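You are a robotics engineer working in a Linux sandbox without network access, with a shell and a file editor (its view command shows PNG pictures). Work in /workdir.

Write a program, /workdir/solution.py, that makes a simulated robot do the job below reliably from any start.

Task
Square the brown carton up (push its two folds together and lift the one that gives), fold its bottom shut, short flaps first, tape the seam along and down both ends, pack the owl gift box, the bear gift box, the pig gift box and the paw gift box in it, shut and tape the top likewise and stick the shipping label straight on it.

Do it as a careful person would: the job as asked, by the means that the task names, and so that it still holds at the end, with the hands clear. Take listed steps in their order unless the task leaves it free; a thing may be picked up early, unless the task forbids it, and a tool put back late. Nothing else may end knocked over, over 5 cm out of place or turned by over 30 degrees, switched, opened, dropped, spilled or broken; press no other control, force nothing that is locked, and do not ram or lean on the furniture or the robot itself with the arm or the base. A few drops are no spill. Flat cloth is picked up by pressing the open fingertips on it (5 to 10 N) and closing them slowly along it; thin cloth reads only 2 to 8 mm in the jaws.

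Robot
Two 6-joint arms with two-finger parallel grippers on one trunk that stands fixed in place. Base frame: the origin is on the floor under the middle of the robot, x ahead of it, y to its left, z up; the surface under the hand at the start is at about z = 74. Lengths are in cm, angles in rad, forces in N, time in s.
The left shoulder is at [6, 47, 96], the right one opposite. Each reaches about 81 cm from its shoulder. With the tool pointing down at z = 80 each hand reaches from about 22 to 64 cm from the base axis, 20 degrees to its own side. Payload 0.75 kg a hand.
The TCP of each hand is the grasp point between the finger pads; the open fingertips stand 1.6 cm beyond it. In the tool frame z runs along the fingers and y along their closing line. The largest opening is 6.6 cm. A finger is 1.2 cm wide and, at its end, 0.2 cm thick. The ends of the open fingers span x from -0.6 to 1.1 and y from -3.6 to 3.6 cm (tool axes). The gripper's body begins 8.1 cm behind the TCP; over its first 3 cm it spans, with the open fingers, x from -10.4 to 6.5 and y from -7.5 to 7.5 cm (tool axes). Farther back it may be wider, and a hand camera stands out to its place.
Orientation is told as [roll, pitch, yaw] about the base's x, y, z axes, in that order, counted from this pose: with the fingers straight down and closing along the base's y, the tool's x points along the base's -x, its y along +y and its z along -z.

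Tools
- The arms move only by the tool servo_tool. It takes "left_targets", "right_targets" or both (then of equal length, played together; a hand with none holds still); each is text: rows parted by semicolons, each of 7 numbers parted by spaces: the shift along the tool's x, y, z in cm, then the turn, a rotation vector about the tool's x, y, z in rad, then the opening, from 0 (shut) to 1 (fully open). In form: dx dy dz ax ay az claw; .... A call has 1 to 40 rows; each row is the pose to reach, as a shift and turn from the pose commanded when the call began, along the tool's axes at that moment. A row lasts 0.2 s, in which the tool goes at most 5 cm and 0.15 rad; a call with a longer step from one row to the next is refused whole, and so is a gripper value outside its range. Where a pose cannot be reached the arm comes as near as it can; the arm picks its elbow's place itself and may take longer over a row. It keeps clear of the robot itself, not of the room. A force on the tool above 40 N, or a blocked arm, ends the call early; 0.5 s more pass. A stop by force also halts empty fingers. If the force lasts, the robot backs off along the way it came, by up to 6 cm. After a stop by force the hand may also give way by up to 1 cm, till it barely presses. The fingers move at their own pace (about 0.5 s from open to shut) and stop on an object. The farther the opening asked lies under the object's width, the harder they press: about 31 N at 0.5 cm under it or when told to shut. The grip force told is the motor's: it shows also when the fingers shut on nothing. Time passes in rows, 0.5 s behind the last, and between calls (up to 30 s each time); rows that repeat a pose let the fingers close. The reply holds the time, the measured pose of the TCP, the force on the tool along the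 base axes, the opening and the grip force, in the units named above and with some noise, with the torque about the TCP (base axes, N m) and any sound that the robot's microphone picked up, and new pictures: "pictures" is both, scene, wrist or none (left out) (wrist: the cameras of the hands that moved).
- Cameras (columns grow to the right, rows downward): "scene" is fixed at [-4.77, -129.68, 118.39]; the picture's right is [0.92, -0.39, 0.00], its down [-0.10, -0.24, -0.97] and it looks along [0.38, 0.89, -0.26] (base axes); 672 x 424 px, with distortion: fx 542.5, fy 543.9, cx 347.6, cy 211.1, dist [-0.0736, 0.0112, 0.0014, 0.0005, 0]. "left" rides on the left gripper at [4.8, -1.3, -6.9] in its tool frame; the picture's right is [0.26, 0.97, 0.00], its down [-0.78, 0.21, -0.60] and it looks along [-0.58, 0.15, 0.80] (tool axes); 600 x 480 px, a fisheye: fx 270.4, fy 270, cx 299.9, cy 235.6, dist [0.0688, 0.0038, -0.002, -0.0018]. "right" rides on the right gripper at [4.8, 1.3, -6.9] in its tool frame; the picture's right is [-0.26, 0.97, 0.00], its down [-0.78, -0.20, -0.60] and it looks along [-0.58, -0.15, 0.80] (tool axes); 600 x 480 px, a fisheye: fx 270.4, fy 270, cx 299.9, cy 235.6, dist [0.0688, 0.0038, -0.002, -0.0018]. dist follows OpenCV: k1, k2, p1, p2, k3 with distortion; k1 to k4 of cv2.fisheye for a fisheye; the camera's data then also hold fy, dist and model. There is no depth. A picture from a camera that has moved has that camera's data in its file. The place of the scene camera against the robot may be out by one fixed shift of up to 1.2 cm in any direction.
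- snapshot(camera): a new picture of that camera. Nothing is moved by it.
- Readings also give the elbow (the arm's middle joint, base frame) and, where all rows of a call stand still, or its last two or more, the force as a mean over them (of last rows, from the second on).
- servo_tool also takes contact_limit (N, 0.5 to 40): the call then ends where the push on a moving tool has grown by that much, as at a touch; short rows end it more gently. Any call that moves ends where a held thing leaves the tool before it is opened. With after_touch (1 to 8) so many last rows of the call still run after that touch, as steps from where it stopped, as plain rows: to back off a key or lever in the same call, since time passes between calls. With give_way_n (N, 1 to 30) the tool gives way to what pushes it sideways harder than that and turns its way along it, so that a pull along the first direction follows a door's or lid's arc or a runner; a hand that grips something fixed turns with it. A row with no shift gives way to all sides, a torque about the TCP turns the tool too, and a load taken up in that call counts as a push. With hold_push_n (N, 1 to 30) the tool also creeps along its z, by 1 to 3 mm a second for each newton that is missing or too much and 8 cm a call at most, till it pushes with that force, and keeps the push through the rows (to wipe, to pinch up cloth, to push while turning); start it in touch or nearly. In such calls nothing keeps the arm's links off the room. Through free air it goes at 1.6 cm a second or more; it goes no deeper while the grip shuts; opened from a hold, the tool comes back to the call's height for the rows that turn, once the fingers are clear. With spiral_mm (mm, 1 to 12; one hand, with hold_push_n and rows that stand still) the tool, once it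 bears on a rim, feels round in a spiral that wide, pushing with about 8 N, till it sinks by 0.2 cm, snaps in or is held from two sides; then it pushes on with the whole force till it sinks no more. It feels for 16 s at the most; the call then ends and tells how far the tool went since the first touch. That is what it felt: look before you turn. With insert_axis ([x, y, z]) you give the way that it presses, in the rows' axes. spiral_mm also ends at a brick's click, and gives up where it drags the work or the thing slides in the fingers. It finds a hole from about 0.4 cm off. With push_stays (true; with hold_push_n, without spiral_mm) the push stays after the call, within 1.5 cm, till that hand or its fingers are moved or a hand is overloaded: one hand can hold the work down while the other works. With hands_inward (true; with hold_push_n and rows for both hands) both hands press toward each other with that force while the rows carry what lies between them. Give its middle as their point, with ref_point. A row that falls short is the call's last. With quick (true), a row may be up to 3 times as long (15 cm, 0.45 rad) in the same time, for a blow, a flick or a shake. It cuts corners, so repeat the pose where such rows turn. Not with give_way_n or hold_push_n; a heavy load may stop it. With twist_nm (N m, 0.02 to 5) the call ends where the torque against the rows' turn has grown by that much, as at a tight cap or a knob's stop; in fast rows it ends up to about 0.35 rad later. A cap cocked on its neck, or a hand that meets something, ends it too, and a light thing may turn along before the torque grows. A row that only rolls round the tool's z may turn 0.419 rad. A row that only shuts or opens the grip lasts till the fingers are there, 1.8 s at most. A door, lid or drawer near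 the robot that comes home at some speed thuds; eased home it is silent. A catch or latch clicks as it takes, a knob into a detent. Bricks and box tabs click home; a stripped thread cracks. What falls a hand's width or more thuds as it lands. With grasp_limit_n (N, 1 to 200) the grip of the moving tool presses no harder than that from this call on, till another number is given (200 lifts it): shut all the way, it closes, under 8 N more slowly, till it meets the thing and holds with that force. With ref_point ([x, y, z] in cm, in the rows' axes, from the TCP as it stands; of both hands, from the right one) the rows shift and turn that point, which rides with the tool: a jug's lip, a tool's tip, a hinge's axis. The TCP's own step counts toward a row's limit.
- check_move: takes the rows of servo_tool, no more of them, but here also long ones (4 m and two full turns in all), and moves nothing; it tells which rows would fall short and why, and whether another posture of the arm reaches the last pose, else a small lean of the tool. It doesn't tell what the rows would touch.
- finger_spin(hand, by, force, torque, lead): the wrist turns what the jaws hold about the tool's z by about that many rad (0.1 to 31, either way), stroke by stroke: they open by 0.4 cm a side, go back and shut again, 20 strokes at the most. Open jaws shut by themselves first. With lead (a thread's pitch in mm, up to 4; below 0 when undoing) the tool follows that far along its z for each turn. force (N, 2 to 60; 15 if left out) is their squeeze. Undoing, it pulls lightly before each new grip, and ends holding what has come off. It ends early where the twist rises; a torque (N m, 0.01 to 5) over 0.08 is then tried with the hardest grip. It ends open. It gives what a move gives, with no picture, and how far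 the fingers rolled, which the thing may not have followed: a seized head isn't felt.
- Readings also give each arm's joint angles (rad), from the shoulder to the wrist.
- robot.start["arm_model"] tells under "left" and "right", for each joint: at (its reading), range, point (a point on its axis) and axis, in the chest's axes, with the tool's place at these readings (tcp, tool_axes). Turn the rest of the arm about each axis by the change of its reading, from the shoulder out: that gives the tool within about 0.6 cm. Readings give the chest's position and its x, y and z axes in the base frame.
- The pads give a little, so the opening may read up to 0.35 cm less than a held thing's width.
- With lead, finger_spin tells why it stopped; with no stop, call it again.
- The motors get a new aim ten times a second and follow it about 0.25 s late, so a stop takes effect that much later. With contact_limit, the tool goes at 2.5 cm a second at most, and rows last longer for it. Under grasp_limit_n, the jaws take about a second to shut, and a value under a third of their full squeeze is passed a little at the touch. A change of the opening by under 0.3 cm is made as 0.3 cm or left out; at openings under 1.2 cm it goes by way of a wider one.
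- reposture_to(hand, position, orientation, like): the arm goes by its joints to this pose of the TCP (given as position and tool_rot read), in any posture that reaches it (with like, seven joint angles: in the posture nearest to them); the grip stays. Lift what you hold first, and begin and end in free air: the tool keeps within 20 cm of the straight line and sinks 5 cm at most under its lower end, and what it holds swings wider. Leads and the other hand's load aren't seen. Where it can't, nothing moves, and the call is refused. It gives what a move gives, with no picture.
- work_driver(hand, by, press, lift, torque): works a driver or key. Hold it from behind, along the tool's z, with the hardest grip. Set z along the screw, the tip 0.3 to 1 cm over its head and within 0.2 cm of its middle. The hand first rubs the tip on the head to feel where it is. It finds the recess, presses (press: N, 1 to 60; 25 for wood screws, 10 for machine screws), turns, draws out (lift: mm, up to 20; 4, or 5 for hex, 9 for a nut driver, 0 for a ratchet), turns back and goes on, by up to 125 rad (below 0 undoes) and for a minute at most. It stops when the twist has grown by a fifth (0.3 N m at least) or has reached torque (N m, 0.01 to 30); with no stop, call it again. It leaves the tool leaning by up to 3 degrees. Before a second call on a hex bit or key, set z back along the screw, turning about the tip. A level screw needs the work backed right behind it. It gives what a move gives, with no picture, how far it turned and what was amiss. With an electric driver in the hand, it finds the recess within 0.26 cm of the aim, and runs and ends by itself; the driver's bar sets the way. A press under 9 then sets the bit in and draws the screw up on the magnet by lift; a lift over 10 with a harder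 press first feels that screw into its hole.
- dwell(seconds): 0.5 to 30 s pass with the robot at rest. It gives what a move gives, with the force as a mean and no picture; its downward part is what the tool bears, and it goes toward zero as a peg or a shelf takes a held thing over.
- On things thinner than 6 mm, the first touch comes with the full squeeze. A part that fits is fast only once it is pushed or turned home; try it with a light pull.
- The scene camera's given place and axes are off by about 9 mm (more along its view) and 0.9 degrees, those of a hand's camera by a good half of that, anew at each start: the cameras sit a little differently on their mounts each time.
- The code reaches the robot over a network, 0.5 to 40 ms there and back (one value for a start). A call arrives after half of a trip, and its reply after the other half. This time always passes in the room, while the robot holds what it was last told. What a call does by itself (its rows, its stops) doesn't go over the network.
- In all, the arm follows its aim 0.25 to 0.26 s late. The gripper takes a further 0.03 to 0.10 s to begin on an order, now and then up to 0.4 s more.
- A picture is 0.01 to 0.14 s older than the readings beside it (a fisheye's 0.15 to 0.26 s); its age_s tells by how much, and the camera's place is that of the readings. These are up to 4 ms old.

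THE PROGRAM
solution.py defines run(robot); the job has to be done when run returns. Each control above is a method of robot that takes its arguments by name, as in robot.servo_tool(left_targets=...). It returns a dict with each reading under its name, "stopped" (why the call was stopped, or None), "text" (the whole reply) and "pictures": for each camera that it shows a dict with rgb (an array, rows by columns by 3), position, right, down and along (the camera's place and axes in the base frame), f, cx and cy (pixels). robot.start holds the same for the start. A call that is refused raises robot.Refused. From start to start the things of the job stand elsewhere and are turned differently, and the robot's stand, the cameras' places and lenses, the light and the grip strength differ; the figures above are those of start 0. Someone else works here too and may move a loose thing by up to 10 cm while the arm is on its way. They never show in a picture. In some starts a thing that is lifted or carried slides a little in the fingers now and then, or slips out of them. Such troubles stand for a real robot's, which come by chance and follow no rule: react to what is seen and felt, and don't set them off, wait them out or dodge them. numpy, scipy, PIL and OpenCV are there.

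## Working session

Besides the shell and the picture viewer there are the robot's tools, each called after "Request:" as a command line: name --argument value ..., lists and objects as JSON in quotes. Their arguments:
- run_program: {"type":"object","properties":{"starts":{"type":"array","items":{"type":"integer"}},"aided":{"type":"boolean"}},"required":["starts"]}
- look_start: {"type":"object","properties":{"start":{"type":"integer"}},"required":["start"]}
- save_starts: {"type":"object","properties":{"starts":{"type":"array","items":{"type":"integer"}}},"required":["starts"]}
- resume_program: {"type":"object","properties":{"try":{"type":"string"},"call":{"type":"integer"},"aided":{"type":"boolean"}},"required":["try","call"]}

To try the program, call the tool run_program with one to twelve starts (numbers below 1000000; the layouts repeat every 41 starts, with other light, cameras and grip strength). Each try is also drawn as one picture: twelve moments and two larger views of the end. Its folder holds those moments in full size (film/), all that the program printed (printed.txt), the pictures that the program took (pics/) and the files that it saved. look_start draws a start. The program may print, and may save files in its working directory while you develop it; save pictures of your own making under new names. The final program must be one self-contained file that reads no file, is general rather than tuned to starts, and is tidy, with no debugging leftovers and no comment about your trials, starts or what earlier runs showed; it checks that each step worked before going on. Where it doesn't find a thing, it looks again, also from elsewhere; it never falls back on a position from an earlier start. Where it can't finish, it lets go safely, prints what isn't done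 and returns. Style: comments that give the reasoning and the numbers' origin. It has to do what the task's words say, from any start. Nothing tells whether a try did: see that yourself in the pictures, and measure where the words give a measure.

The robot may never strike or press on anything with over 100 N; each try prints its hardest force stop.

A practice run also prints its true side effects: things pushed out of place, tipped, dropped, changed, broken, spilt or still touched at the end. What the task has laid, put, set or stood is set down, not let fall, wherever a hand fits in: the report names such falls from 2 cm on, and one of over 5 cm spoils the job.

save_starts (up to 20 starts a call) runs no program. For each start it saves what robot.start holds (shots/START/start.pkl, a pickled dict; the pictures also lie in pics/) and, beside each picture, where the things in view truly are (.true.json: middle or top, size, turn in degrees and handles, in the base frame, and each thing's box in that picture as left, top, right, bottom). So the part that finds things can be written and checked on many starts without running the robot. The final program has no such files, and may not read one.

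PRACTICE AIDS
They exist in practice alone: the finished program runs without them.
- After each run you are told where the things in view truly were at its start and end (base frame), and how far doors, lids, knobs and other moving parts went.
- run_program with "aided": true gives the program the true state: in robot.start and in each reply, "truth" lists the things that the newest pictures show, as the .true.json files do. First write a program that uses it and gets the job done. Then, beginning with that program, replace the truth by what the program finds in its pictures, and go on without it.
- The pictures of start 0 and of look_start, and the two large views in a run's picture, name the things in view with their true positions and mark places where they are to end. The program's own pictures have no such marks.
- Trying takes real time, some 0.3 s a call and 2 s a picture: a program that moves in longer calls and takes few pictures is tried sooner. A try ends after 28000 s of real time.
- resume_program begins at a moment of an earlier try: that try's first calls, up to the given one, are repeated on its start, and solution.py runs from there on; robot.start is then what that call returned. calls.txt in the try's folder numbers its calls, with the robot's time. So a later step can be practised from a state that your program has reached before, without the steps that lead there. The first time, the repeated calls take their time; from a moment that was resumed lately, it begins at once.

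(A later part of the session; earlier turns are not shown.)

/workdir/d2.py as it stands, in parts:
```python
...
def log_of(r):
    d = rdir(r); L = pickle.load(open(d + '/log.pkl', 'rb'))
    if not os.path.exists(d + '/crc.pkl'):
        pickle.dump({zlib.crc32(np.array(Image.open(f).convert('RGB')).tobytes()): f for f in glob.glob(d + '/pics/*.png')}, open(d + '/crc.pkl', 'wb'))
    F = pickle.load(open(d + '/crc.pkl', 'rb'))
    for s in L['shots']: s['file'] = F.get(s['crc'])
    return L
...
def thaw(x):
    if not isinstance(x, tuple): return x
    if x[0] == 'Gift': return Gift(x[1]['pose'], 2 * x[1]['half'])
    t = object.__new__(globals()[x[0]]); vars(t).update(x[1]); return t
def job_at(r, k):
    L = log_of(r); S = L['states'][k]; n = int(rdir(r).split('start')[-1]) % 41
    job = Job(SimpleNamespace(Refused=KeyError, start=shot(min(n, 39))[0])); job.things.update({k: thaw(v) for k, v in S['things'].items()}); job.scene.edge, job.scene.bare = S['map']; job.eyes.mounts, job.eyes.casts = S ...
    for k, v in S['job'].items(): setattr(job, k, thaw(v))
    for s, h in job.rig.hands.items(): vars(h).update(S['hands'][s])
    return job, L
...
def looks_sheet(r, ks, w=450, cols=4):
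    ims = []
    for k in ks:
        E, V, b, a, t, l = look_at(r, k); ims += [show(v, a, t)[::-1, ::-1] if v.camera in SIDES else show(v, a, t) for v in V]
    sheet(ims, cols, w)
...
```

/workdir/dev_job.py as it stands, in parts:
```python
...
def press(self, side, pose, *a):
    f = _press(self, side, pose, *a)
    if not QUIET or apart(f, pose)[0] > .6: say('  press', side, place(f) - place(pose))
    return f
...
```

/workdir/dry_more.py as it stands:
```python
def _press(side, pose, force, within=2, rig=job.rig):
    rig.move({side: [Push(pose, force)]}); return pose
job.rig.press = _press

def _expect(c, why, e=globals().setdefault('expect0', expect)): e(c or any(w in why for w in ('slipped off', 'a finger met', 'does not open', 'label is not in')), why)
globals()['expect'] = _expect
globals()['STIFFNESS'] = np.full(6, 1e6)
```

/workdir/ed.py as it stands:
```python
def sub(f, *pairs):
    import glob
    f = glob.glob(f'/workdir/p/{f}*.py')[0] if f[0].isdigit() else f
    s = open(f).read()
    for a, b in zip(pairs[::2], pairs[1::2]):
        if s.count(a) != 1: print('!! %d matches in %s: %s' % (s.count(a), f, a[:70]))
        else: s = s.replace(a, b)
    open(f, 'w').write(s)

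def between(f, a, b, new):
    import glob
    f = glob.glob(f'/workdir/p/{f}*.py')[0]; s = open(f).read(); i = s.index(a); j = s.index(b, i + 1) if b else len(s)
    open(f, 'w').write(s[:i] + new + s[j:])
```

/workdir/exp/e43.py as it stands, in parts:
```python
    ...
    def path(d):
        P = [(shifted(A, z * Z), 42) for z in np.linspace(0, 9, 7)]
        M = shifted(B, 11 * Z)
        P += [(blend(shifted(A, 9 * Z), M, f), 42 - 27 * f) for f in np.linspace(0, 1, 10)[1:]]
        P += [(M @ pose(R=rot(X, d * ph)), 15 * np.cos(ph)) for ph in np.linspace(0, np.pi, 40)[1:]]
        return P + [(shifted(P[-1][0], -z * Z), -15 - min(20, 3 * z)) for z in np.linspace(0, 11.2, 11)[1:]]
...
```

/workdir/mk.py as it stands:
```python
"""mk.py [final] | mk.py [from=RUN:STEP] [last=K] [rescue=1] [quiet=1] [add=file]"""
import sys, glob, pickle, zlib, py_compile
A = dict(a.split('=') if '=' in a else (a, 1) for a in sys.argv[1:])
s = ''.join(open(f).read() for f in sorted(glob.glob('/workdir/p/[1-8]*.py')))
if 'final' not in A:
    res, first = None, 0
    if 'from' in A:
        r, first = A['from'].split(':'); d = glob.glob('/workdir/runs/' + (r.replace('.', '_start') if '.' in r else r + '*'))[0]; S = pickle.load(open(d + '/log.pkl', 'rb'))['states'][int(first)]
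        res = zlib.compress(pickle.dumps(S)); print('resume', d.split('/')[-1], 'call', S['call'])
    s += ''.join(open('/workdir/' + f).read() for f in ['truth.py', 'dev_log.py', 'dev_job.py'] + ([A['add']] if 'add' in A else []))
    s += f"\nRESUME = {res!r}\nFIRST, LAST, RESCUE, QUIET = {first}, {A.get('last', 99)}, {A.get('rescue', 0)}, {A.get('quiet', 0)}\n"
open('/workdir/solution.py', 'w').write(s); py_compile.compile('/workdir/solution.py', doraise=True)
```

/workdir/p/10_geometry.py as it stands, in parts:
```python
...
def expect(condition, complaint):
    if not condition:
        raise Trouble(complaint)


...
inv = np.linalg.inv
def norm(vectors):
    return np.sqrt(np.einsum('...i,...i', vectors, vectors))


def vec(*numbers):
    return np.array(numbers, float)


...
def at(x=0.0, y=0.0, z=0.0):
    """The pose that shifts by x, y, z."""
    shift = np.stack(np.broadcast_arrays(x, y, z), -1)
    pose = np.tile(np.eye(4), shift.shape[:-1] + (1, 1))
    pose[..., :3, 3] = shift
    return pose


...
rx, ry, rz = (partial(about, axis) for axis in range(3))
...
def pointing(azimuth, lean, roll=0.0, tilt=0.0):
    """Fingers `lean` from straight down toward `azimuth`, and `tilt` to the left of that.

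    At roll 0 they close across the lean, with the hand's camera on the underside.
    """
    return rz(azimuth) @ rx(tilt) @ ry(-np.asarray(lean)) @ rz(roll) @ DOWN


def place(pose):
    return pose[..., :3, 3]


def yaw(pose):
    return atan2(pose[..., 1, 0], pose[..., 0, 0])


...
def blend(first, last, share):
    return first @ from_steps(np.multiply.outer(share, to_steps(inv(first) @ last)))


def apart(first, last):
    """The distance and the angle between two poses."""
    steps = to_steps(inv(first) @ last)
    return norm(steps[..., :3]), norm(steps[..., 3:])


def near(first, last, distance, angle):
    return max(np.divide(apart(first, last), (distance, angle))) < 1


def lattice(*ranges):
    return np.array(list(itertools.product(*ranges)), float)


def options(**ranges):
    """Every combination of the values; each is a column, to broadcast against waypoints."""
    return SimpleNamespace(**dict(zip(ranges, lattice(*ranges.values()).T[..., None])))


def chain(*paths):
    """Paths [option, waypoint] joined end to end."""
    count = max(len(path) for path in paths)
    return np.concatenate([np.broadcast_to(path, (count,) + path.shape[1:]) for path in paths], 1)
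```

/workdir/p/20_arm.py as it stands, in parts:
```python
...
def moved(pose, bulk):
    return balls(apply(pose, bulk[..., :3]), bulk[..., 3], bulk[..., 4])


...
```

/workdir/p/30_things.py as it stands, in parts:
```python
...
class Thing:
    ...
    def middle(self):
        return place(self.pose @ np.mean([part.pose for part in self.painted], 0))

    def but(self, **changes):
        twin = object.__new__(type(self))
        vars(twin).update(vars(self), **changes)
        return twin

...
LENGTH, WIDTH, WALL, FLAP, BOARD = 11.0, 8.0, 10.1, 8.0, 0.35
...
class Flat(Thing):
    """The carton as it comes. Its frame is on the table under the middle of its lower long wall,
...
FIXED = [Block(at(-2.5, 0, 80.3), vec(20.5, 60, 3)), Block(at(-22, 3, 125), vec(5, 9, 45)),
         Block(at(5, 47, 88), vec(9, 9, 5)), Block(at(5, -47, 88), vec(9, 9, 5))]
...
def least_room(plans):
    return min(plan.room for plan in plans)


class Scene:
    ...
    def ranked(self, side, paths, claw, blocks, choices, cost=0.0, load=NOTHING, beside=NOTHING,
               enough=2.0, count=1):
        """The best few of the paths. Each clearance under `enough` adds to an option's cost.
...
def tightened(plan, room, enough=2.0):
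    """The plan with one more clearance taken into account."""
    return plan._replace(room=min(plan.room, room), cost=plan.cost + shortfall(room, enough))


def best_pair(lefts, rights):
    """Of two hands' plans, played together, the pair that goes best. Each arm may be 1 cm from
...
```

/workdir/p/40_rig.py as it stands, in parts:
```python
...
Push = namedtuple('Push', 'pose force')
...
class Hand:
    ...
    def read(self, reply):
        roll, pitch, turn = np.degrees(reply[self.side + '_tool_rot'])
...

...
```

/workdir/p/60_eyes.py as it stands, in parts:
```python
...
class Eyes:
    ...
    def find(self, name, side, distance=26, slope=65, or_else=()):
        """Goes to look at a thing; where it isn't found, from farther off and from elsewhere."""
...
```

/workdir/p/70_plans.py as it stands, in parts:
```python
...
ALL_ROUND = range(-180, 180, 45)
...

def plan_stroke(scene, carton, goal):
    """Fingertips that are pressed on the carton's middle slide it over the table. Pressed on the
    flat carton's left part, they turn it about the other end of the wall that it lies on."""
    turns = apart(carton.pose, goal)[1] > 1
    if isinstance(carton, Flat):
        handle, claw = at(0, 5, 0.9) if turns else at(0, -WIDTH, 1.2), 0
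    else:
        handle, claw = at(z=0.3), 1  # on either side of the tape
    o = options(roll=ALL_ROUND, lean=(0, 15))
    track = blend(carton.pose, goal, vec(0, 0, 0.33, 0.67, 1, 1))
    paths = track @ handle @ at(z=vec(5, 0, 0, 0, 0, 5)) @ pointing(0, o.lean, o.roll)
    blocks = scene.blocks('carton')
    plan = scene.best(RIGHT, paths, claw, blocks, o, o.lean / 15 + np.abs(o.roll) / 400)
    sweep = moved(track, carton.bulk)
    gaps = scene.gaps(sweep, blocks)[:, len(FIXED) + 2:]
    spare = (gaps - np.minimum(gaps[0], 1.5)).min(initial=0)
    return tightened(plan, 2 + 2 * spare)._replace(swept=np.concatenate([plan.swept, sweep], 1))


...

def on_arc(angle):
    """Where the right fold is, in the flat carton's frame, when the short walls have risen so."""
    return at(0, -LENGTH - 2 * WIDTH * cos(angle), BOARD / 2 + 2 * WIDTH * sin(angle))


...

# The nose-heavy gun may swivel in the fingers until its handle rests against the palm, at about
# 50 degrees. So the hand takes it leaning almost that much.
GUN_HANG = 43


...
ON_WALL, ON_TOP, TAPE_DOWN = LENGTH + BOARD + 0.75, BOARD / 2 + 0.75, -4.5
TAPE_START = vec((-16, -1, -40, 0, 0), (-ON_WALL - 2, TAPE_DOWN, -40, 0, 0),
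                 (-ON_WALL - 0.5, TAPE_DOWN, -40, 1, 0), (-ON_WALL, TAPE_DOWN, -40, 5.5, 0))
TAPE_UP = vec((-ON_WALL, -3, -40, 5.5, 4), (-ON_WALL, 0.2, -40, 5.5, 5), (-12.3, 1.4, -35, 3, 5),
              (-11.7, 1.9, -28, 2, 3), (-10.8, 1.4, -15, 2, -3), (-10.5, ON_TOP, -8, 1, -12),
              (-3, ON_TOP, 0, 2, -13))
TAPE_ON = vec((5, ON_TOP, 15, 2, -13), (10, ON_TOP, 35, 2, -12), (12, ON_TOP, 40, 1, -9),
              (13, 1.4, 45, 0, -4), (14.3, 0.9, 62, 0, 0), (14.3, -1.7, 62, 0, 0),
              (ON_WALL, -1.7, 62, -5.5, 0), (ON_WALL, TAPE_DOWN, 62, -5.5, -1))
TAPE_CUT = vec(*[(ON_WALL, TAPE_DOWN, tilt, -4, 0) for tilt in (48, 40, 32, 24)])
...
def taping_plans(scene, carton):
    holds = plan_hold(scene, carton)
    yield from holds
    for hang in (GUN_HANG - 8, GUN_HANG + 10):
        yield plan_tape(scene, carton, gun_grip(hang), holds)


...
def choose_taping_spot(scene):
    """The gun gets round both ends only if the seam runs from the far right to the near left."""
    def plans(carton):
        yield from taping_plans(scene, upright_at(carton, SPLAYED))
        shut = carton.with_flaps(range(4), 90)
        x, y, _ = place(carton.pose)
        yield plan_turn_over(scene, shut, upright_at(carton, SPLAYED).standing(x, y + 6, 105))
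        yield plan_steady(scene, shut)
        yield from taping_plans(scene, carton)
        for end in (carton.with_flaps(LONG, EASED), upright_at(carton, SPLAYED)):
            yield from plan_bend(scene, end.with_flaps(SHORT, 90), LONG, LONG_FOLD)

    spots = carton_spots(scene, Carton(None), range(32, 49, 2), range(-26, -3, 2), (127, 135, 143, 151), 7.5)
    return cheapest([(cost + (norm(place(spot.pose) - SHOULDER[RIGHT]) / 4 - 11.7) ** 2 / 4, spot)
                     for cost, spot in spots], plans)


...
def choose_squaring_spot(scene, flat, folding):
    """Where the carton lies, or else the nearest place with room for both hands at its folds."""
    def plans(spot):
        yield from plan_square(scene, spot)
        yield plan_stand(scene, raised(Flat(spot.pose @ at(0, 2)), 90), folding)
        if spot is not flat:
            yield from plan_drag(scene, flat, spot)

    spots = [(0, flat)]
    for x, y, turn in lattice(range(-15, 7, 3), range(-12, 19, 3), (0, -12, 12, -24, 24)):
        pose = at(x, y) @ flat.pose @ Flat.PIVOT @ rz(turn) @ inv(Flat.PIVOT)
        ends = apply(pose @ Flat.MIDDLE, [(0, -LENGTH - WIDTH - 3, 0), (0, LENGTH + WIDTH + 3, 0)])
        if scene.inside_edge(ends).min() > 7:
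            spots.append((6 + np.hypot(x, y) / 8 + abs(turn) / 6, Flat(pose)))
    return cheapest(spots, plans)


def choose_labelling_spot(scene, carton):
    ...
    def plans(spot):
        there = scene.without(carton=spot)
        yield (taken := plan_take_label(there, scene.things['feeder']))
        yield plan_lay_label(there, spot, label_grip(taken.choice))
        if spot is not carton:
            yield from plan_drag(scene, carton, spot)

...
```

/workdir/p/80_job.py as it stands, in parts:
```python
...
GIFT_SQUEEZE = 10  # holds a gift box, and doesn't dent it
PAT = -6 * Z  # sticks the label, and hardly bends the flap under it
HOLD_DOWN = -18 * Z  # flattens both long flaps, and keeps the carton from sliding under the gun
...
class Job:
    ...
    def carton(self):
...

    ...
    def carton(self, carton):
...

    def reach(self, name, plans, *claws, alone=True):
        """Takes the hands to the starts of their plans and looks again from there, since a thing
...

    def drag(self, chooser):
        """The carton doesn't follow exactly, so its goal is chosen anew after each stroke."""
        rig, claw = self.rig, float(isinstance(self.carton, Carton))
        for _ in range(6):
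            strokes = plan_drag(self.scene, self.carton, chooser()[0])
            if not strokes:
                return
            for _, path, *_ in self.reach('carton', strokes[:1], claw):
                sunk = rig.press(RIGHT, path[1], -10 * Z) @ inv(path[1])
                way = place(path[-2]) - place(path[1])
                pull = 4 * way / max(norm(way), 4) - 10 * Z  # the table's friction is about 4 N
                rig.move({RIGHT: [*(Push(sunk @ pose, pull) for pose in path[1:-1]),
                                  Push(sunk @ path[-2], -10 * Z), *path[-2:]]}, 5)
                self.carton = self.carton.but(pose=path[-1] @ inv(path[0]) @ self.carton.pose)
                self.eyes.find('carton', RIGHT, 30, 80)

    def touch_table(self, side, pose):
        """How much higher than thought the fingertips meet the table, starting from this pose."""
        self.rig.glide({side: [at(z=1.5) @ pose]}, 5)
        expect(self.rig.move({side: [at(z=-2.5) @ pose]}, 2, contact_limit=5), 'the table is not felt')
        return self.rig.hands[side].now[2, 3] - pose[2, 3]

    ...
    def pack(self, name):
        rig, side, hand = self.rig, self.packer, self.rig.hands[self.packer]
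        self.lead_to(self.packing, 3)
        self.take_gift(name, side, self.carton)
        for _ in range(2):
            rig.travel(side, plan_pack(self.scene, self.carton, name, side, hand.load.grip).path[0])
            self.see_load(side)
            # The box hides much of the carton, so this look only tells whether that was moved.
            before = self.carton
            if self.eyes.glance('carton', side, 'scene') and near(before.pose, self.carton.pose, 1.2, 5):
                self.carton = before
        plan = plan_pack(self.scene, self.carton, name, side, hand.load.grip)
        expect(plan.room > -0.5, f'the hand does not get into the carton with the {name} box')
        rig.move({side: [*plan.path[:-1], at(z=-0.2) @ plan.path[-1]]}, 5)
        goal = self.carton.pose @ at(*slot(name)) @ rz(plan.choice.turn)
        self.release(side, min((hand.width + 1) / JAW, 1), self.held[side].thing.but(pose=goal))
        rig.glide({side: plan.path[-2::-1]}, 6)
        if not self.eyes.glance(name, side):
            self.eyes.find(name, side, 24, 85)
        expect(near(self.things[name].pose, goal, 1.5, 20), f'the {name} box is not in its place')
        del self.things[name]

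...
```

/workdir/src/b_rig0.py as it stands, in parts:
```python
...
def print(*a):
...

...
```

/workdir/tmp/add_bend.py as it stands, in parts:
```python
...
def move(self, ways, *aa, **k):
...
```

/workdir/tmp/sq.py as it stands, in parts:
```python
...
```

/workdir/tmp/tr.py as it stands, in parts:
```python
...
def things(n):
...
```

View /workdir/tmp/a.png

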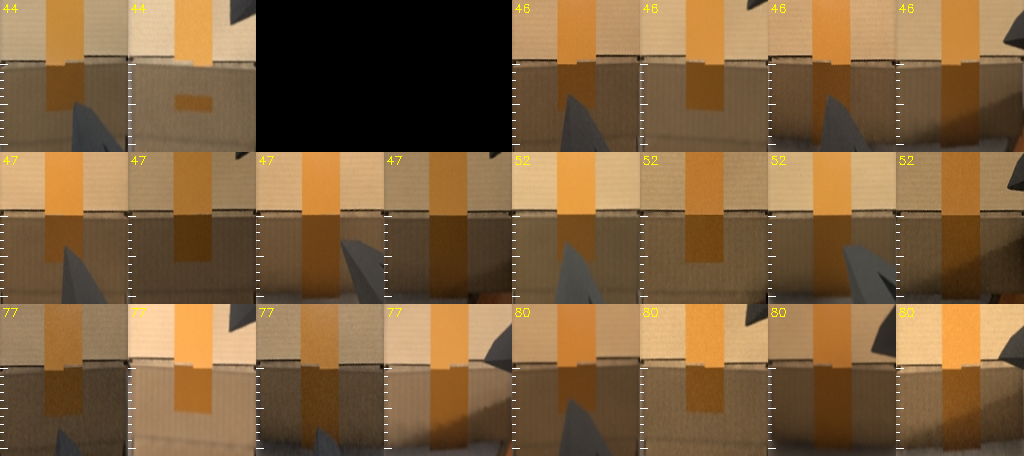

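```bash
cd /workdir && export OMP_NUM_THREADS=1 OPENBLAS_NUM_THREADS=1; sed -n '/^class Flat/,/^class Carton/p' p/30_things.py | head -12; cat > tmp/e.py <<'EOF'
from ed import *
sub('70', """# The nose-heavy gun may swivel in the fingers until its handle rests against the palm, at about
# 50 degrees. So the hand takes it leaning almost that much.
GUN_HANG = 43
""", """# The nose-heavy gun may swivel in the fingers until its handle rests against the palm. So the
# hand takes it leaning most of that way, and the carton is taped where both leans are in reach.
GUN_HANG, GUN_STOP = 43, 60
""",
"vec((-16, -1, -40, 0, 0),", "vec((-15, -1, -30, 0, 0),",
"""TAPE_UP = vec((-ON_WALL, -3, -40, 5.5, 4), (-ON_WALL, 0.2, -40, 5.5, 5), (-12.3, 1.4, -35, 3, 5),
              (-11.7, 1.9, -28, 2, 3),""", """TAPE_UP = vec((-ON_WALL, -3, -38, 5.5, 4), (-ON_WALL, 0.2, -33, 5.5, 5), (-12.3, 1.4, -29, 3, 5),
              (-11.7, 1.9, -24, 2, 3),""",
"""(13, 1.4, 45, 0, -4), (14.3, 0.9, 62, 0, 0), (14.3, -1.7, 62, 0, 0),
              (ON_WALL, -1.7, 62, -5.5, 0),""", """(13, 1.4, 43, 0, -4), (14.3, 0.9, 47, 0, 0), (14.3, -1.7, 52, 0, 0),
              (ON_WALL, -1.7, 57, -5.5, 0),""",
"for hang in (GUN_HANG - 8, GUN_HANG + 10):", "for hang in (GUN_HANG - 5, GUN_STOP):",
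"/ 4 - 11.7) ** 2 / 4", "/ 4 - 11.3) ** 2 / 4",
"            yield from plan_drag(scene, flat, spot)", "            yield from itertools.chain(*plan_drag(scene, flat, spot))",
"            yield from plan_drag(scene, carton, spot)", "            yield from itertools.chain(*plan_drag(scene, carton, spot))",
"flat.pose @ Flat.PIVOT @ rz(turn) @ inv(Flat.PIVOT)", "flat.pose @ Flat.MIDDLE @ rz(turn) @ inv(Flat.MIDDLE)")
between('70', "def plan_stroke(", "def on_arc(", '''def plan_stroke(scene, carton, goal, handles, claw=0):
    """Fingertips that are pressed on the carton at these handles slide it over the table."""
    o = options(azimuth=(0, -45, -90), lean=(0, 15, 30, 42), roll=ALL_ROUND)
    track, blocks = blend(carton.pose, goal, vec(0, 0, 0.33, 0.67, 1, 1)), scene.blocks('carton')
    hands = at(z=vec(5, 0, 0, 0, 0, 5)) @ pointing(o.azimuth, o.lean, o.roll)
    plans = [scene.ranked(side, track @ at(*handle) @ hands, claw, blocks, o,
                          (o.lean / 40) ** 2 + np.abs(o.roll) / 400, count=20) for side, handle in handles.items()]
    *left, right = best_pair(*plans) if LEFT in handles else plans[0][:1]
    sweep = moved(track, carton.bulk)
    gaps = scene.gaps(sweep, blocks)[:, len(FIXED) + 2:]
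    spare = (gaps - np.minimum(gaps[0], 1.5)).min(initial=0)
    return [*left, tightened(right, 2 + 2 * spare)._replace(swept=np.concatenate([right.swept, sweep], 1))]


def plan_drag(scene, carton, goal):
    """The strokes that get it there. The flat carton turns as it likes under one hand, so two press
    on the ends of the wall that it lies on. The right one may first have to fetch it nearer."""
    if goal is carton:
        return []
    if isinstance(carton, Carton):
        return [plan_stroke(scene, carton, goal.pose, {RIGHT: (0, 0, 0.3)}, 1)]  # astride the tape
    both = {LEFT: (0, 9, 0.7), RIGHT: (0, -10, 1.1)}
    ways = [[plan_stroke(scene, carton, goal.pose, both)]]
    for share in (0.6, 1) * bool(least_room(ways[0][0]) < 1):
        nearer = Flat(at(*share * (goal.middle - carton.middle)) @ carton.pose)
        ways.append([plan_stroke(scene, carton, nearer.pose, {RIGHT: (0, -WIDTH, 1.2)}),
                     plan_stroke(scene, nearer, goal.pose, both)])
    return min(ways, key=lambda way: sum(plan.cost + 1 for plan in itertools.chain(*way)))


''')
between('80', "    def drag(self, chooser):", "    def touch_table(", '''    def drag(self, chooser):
        """The carton doesn't follow exactly, so its goal is chosen anew after each stroke."""
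        rig, claw = self.rig, float(isinstance(self.carton, Carton))

        def stroke(side, path, *_):
            sunk = rig.press(side, path[1], DRAG) @ inv(path[1])
            way = place(path[-2]) - place(path[1])
            pull = DRAG + 0.4 * norm(DRAG) * way / max(norm(way), 4)  # against the table's friction
            return side, [*(Push(sunk @ pose, pull) for pose in path[1:-1]), Push(sunk @ path[-2], DRAG), *path[-2:]]

        for _ in range(6):
            strokes = plan_drag(self.scene, self.carton, chooser()[0])
            if not strokes:
                return
            if plans := self.reach('carton', strokes[0], claw, claw):
                rig.move(dict(itertools.starmap(stroke, plans)), 5)
                self.carton = self.carton.but(pose=plans[0].path[-1] @ inv(plans[0].path[0]) @ self.carton.pose)
                self.eyes.find('carton', RIGHT, 30, 80)

''')
sub('80', "PAT = -6 * Z", "DRAG = -9 * Z  # more than the joints' friction can take away\nPAT = -6 * Z")
EOF
PYTHONPATH=. python3 tmp/e.py; grep -n PIVOT p/*; cat dry.py
```

```text
class Flat(Thing):
    """The carton as it comes. Its frame is on the table under the middle of its lower long wall,
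    with x toward the top flaps and y toward the left fold."""
    MIDDLE, HALF = at(0, -WIDTH, 0.6), vec(DEPTH, LENGTH + WIDTH, 0.6)
    PIVOT = at(0, -LENGTH)
    ANGLE = 2  # the short walls' slope, by which the right fold stands 0.55 cm off the table
    parts = [Block(MIDDLE, HALF)]
    bulk = moved(MIDDLE, filling(HALF, 1.0))
    outline = rectangle(MIDDLE @ rx(-1) @ at(z=0.2), *HALF[:2])


class Carton(Thing):
p/30_things.py:155:    PIVOT = at(0, -LENGTH)
"""dry.py START: the job on an ideal robot with ideal eyes"""
exec(open('/workdir/d2.py').read())
import traceback
def one(n):
    S, sc = start_scene(n); sc.things['gun'] = Gun(at(42, -52, 76.9) @ rz(8)) if n in (21, 24, 33) else sc.things['gun']; out = []
    class Fake:
        Refused = KeyError; start = S; t = 0
        T = {s: Hand(s, S).now @ inv(TIP) for s in SIDES}; c = dict.fromkeys(SIDES, 1.)
        def reply(s, stopped=None):
            r = dict(stopped=stopped)
            for a in SIDES: r.update({a + '_position': place(s.T[a]), a + '_tool_rot': Rotation.from_matrix((s.T[a] @ DOWN)[:3, :3]).as_euler('xyz'), a + '_width': s.c[a] * 6.6})
            f = sys._getframe()
            while f:
                w = {'take_gift': 5.1, 'pinch': .25, 'take_gun': 2, 'take_label': .04}.get(f.f_code.co_name); f = f.f_back
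                if w: s.w = w
            for a in SIDES: r[a + '_width'] = r[a + '_width'] or getattr(s, 'w', 0)
            return r
        def dwell(s, seconds): s.t += seconds; return s.reply()
        def servo_tool(s, **kw):
            for a in SIDES:
                if a + '_targets' not in kw: continue
                rows = np.array([r.split() for r in kw[a + '_targets'].split(';')], float); T0 = s.T[a]
                for r in rows:
                    T = T0 @ from_steps(np.r_[r[:3], np.degrees(r[3:6])]); assert near(T, s.T[a], 5, 8.59), apart(T, s.T[a])
                    dq = np.abs(posture(a, T @ TIP)[0] - posture(a, s.T[a] @ TIP)[0])
                    if dq.max() > 22: out.append(f'jump {a} q{dq.argmax() + 1} {dq.max():.0f}')
                    s.T[a], s.c[a] = T, r[6]
                    if 'contact_limit' in kw and (T @ TIP)[2, 3] < TABLE: return s.reply('as much as was asked')
            s.t += .2 * len(rows) + .5; return s.reply()
    robot = Fake(); job = Job(robot)
    def survey(): job.things.update(sc.things); job.scene.edge, job.scene.bare = sc.edge, sc.bare
    job.eyes.survey = survey; job.eyes.glance = lambda *a, **k: True; job.eyes.grip_on = lambda side, *c, **k: job.rig.hands[side].load.grip; job.eyes.sees_paint = lambda *a: False; job.eyes.sees_tape = job.eyes.still_view = lambda *a: True
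    exec(open('/workdir/dry_more.py').read(), globals(), locals())
    ap = job.reach
    def approach(*a, **k):
        ps = ap(*a, **k); out.extend(tell(p, 0) for p in ps if p.room < LIM and 'finger-0x16x18' not in tell(p, 0)); return ps
    job.reach = approach; t = time.time()
    for k, (title, step) in enumerate(job.steps()):
        pickle.dump(dict(things={k: freeze(v) for k, v in job.things.items()}, map=(job.scene.edge, job.scene.bare), job={a: freeze(getattr(job, a)) for a in ('folding', 'taping', 'packing', 'packer', 'needed')}), open(f'/workdir/tmp/dry{n}_{k}.pkl', 'wb'))
        if k > UPTO: break
        try: step()
        except Trouble as e: out.append(f'TROUBLE {k} {e} < ' + ' '.join(f.name for f in traceback.extract_tb(e.__traceback__)[1:-1])); break
        except Exception: out.append(traceback.format_exc()[-500:]); break
    return f'{n}{job.packer[0]}{"F" * (job.folding is not job.taping)} cpu{time.time() - t:.0f}: ' + ', '.join(dict.fromkeys(out))
UPTO = int(sys.argv[3]) if len(sys.argv) > 3 else 99
LIM = float(sys.argv[2]) if len(sys.argv) > 2 else 0
from multiprocessing import Pool
for o in Pool(2).imap(one, eval(sys.argv[1])): print(o, flush=True)
```

```bash
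cd /workdir && export OMP_NUM_THREADS=1 OPENBLAS_NUM_THREADS=1; sed -i '/PIVOT = at/d' p/30_things.py; cat > tmp/q.py <<'EOF'
exec(open('d2.py').read())
np.set_printoptions(precision=1)
def show(job):
    t=time.time(); c=job.carton; spot,plans=choose_squaring_spot(job.scene,c,job.folding)
    print(np.r_[c.middle[:2],yaw(c.pose)],'->',np.r_[spot.middle[:2],yaw(spot.pose)],' '.join('%s%.1f/%.0f'%(p.side[0],p.room,p.cost) for p in plans),'%.0fs'%(time.time()-t),flush=True)
for s in (52,58,80,77,44,46,59):
    job,L=job_at((95,s),3); show(job)
    if s==58: job.carton=thaw([l for l in L['looks'] if l['name']=='carton'][-1]['after']); show(job)
EOF
python3 tmp/q.py
```

```text
[ 41.9 -28.8  23.8] -> [ 32.9 -31.8  -0.2] l0.7/2 r1.7/1 r1.4/2 l1.5/1 r2.0/0 9s
[ 45.1 -26.6 -40.4] -> [ 36.1 -26.6 -16.4] l-0.4/30 r1.7/1 r1.9/1 r2.0/0 l-0.8/38 r2.0/0 9s
[ 28.2 -16.8 -41.6] -> [ 28.2 -16.8 -41.6] l-2.1/159 r-4.4/290 r1.1/10 0s
[ 42.3 -13.   -4.1] -> [30.3 -1.  -4.1] l0.7/3 r1.8/0 r1.2/18 r0.4/3 l3.4/0 r1.5/0 13s
[ 46.6 -27.    8.6] -> [ 31.6 -30.   -3.4] l0.9/3 r1.6/1 r1.3/6 r1.9/0 l2.3/1 r0.1/3 14s
[ 39.8 -21.6 -11. ] -> [ 36.8 -24.6 -11. ] l0.4/3 r1.6/0 r1.8/1 l3.0/1 r0.8/1 6s
[ 44.8 -20.9 -34. ] -> [ 35.8 -23.9 -10. ] l0.6/3 r1.7/1 r1.9/1 r2.0/0 l1.9/1 r2.0/0 5s
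[ 46.4 -21.1   0.4] -> [ 37.4 -21.1   0.4] l1.3/1 r1.6/0 r1.7/1 l3.0/1 r2.0/0 3s
```

```bash
cd /workdir && export OMP_NUM_THREADS=1 OPENBLAS_NUM_THREADS=1; cat > tmp/e.py <<'EOF'
from ed import *
sub('70', "lattice(range(-15, 7, 3), range(-12, 19, 3), (0, -12, 12, -24, 24))", "lattice(range(-15, 10, 3), range(-12, 19, 3), range(-36, 37, 12))",
"np.hypot(x, y) / 8 + abs(turn) / 6, Flat", "np.hypot(x, y) / 8 + abs(turn) / 12, Flat")
EOF
PYTHONPATH=. python3 tmp/e.py; timeout 570 python3 dry.py "[17,22,26,36,39,11,23,3,18,9]" 0.3
```

```text
17lF cpu69: stroke/l -0.3 q2@1, jump right q4 23
22l cpu52: 
26rF cpu61: take_gift/r 0.2 finger-11x8x0@2, stroke/l -0.1 q2@4, square/r 0.1 cam-bench@1, take_gift/r 0.1 body-0x16x8@1, jump right q4 22
36l cpu73: square/l -0.1 other
39l cpu101: 
11rF cpu42: jump right q4 23
23l cpu72: 
3l cpu64: 
18lF cpu73: take_gift/l 0.1 finger-11x12x7@2
9l cpu70: take_gift/l 0.2 finger-11x8x0@2
```

```bash
cd /workdir && export OMP_NUM_THREADS=1 OPENBLAS_NUM_THREADS=1; sed -n '/== 3 /,/== 5 /p' runs/095_start77/out.txt | cut -c1-230 | tail -12; sed -n '/== 10 /,/== 13 /p' runs/095_start52/out.txt | cut -c1-200; python3 tmp/sq.py 095 | cut -c1-260; grep -n "rig.move({RIGHT: \[pushes\|rig.move({LEFT: \[stop" solution.py
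```

```text
  258 == 3 square the carton up
  280 #13 BAD carton rs 1.14 err [-0.8  0.1  0.   0.8]
  339    square/l 0.5 other x=0 lean=40 swin=0 roll=90
  376 STOP stopped in row 20 (right hand): the force on the tool passed its limit at 40 N (the readings are from after the stop); the commanded pose is now the m
  376 TROUBLE stopped in row 20 (right hand): the force on the tool passed its limit at 40 N (the readings are from after the stop); the commanded pose is now the measured one < square_up:2208 raise_walls:2187 move:770 send:738
  384 == 3 square the carton up
  389 #20 see carton rs 0.78 err [-0.5  0.4 -0.1 -0.7] [ 0 -1  0 -2  0] true [ 29.5 -12.9  82.4 -93.4] [-5  0  0  1  0]
  389 == 4 stand it up
  442 == 5 fold the short bottom flaps
 1256 == 10 pack the owl gift box
 1287 #80 grip owl 0.95 [ 0.3  0.   0.6 -0.3 -2.4 -0.7]
 1304 == 11 pack the pig gift box
 1362 TROUBLE the pig box is not in its place < pack:2424
 1368 == 11 pack the pig gift box
 1390 #95 BAD pig rs 0.36 err [-0.2 -0.1  0.1  1.1]
 1429 == 12 pack the paw gift box
 1482 == 13 pack the bear gift box
095_start44
095_start46
095_start47
095_start52
095_start58
095_start59
095_start77
095_start80
2157:        rig.move({LEFT: [stop, Push(stop, -8 * Z)], RIGHT: [fold]}, 3)
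2186:        rig.move({LEFT: [stop, *left.path[3:]]})
2187:        rig.move({RIGHT: [pushes(angle)[1] for angle in np.linspace(90, OVERBEND, 5)]}, 4)
```

```bash
cd /workdir && export OMP_NUM_THREADS=1 OPENBLAS_NUM_THREADS=1; cat > tmp/q.py <<'EOF'
exec(open('d2.py').read())
np.set_printoptions(precision=1)
for s in (77,44,46,47,52,59,80):
    L=log_of((95,s)); t0,t1=L['states'][3]['t'],L['states'][4]['t']
    C=[(rep,h) for rep,h in L['calls'] if t0<rep['t']<t1]
    i=max(i for i,(rep,h) in enumerate(C) if rep['stopped'] and '40 N' in rep['stopped'] or i and rep['t']-C[i-1][0]['t']>14 and norm(h[RIGHT][2])>3)
    F=thaw([l for l in L['looks'] if l['name']=='carton' and l['t']<C[i][0]['t']][-1]['after']).pose
    rep,h=C[i]; print(s,'aim',place(inv(F)@h[RIGHT][0]),'now',place(inv(F)@h[RIGHT][1]),'want',F[:3,:3].T@h[RIGHT][2],'F',F[:3,:3].T@rep['right_wrist_force'],rep['right_wrist_torque'], 'at',place(h[RIGHT][1]))
L=log_of((95,52))
for k,l in enumerate(L['looks']):
    if 1330<l['t']<1430 and l['name']=='pig':
        a,t=thaw(l['after']),thaw(l['true']); print(k,l['kind'],round(l['t']),place(a.pose),round(yaw(a.pose)),t and (place(t.pose),round(yaw(t.pose))))
ks=[k for k,l in enumerate(L['looks']) if 1335<l['t']<1366]
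looks_sheet((95,52),ks[-4:],400,4)
EOF
python3 tmp/q.py
```

```text
77 aim [ 0.  -0.1 12.1] now [-0.2 -1.5 12.1] want [-0.  -3.4 -8. ] F [-1.8 -3.2  6.1] [0.0, 0.1, 0.04] at [ 34.8 -11.9  86.1]
44 aim [-0.  -0.1 11.7] now [ 0.9 -1.2 11.6] want [ 0.  -3.4 -8. ] F [-1.4 -5.8 16.2] [0.09, 0.1, 0.11] at [ 39.6 -18.1  85.6]
46 aim [-0.  -0.1 11.8] now [ 0.8 -0.9 11.6] want [ 0.  -3.4 -8. ] F [-0.4 -6.4 17.1] [0.1, 0.06, 0.14] at [ 39.  -17.3  85.7]
47 aim [ 0.  -0.1 12. ] now [ 1.  -2.4 11.8] want [ 0.  -3.4 -8. ] F [-1.6 -2.4 14.7] [0.08, 0.11, 0.05] at [46.5 -6.2 85.9]
52 aim [-2.5 -0.1 11.9] now [-1.8 -0.9 11.6] want [-0.  -3.4 -8. ] F [-0.8 -2.3 12.9] [0.09, 0.08, 0.05] at [ 33.  -24.   85.9]
59 aim [-0.  -0.1 11.9] now [ 1.  -1.3 11.6] want [-0.  -3.4 -8. ] F [-1.4 -5.2 14.6] [0.09, 0.07, 0.11] at [ 38.8 -14.6  85.6]
80 aim [ 2.5 -0.1 12. ] now [ 4.9 -3.8 12.2] want [-0.  -3.4 -8. ] F [-10.5 -15.1  20.1] [-0.13, 0.2, 0.16] at [43.2  0.7 86.3]
89 grip 1346 [ 28.6 -16.   94.8] 94 (array([ 28.7, -16. ,  94.9]), 95)
91 grip 1349 [ 28.4 -16.   95. ] 94 (array([ 28.6, -16. ,  95.1]), 94)
93 glance 1362 [ 25.2 -16.   76.2] 4 (array([ 25.4, -15.9,  76.1]), 93)
95 glance 1390 [ 25.2 -16.   76.2] 4 (array([ 25.4, -15.9,  76.1]), 93)
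96 glance 1393 [ 25.3 -15.9  76.2] 4 (array([ 25.4, -15.9,  76.1]), 93)
97 glance 1396 [ 25.5 -15.9  76.2] -87 (array([ 25.4, -15.9,  76.1]), 93)
98 glance 1398 [ 25.5 -15.9  76.2] -87 (array([ 25.4, -15.9,  76.1]), 93)
99 glance 1401 [ 25.4 -15.9  76.2] -87 (array([ 25.4, -15.9,  76.1]), 93)
100 grip 1412 [ 28.5 -16.   94.7] -87 (array([ 28.6, -16. ,  94.7]), 93)
102 grip 1415 [ 28.5 -15.9  95.1] -87 (array([ 28.7, -15.9,  95.1]), 93)
104 glance 1429 [ 24.9 -16.2  76.2] -84 (array([ 25.2, -15.9,  76.5]), 94)
```

View /workdir/tmp/a.png

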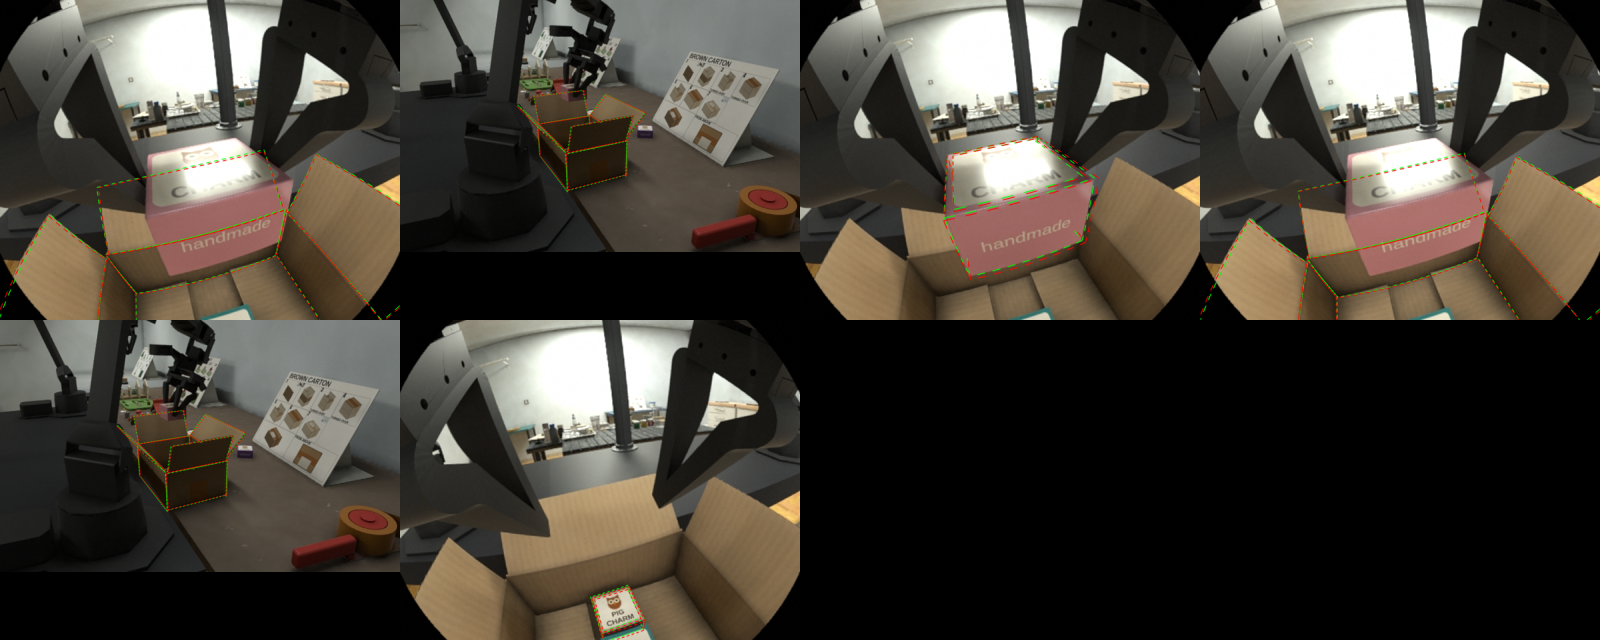

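```bash
cd /workdir && cat > tmp/e.py <<'EOF'
from ed import *
sub('80', "expect(near(self.things[name].pose, goal, 1.5, 20), f'the {name} box is not in its place')", "expect(apart(self.things[name].pose, goal)[0] < 1.5, f'the {name} box is not in its place')")
EOF
PYTHONPATH=. python3 tmp/e.py; python3 mk.py quiet=1
```

```text
(no output)
```

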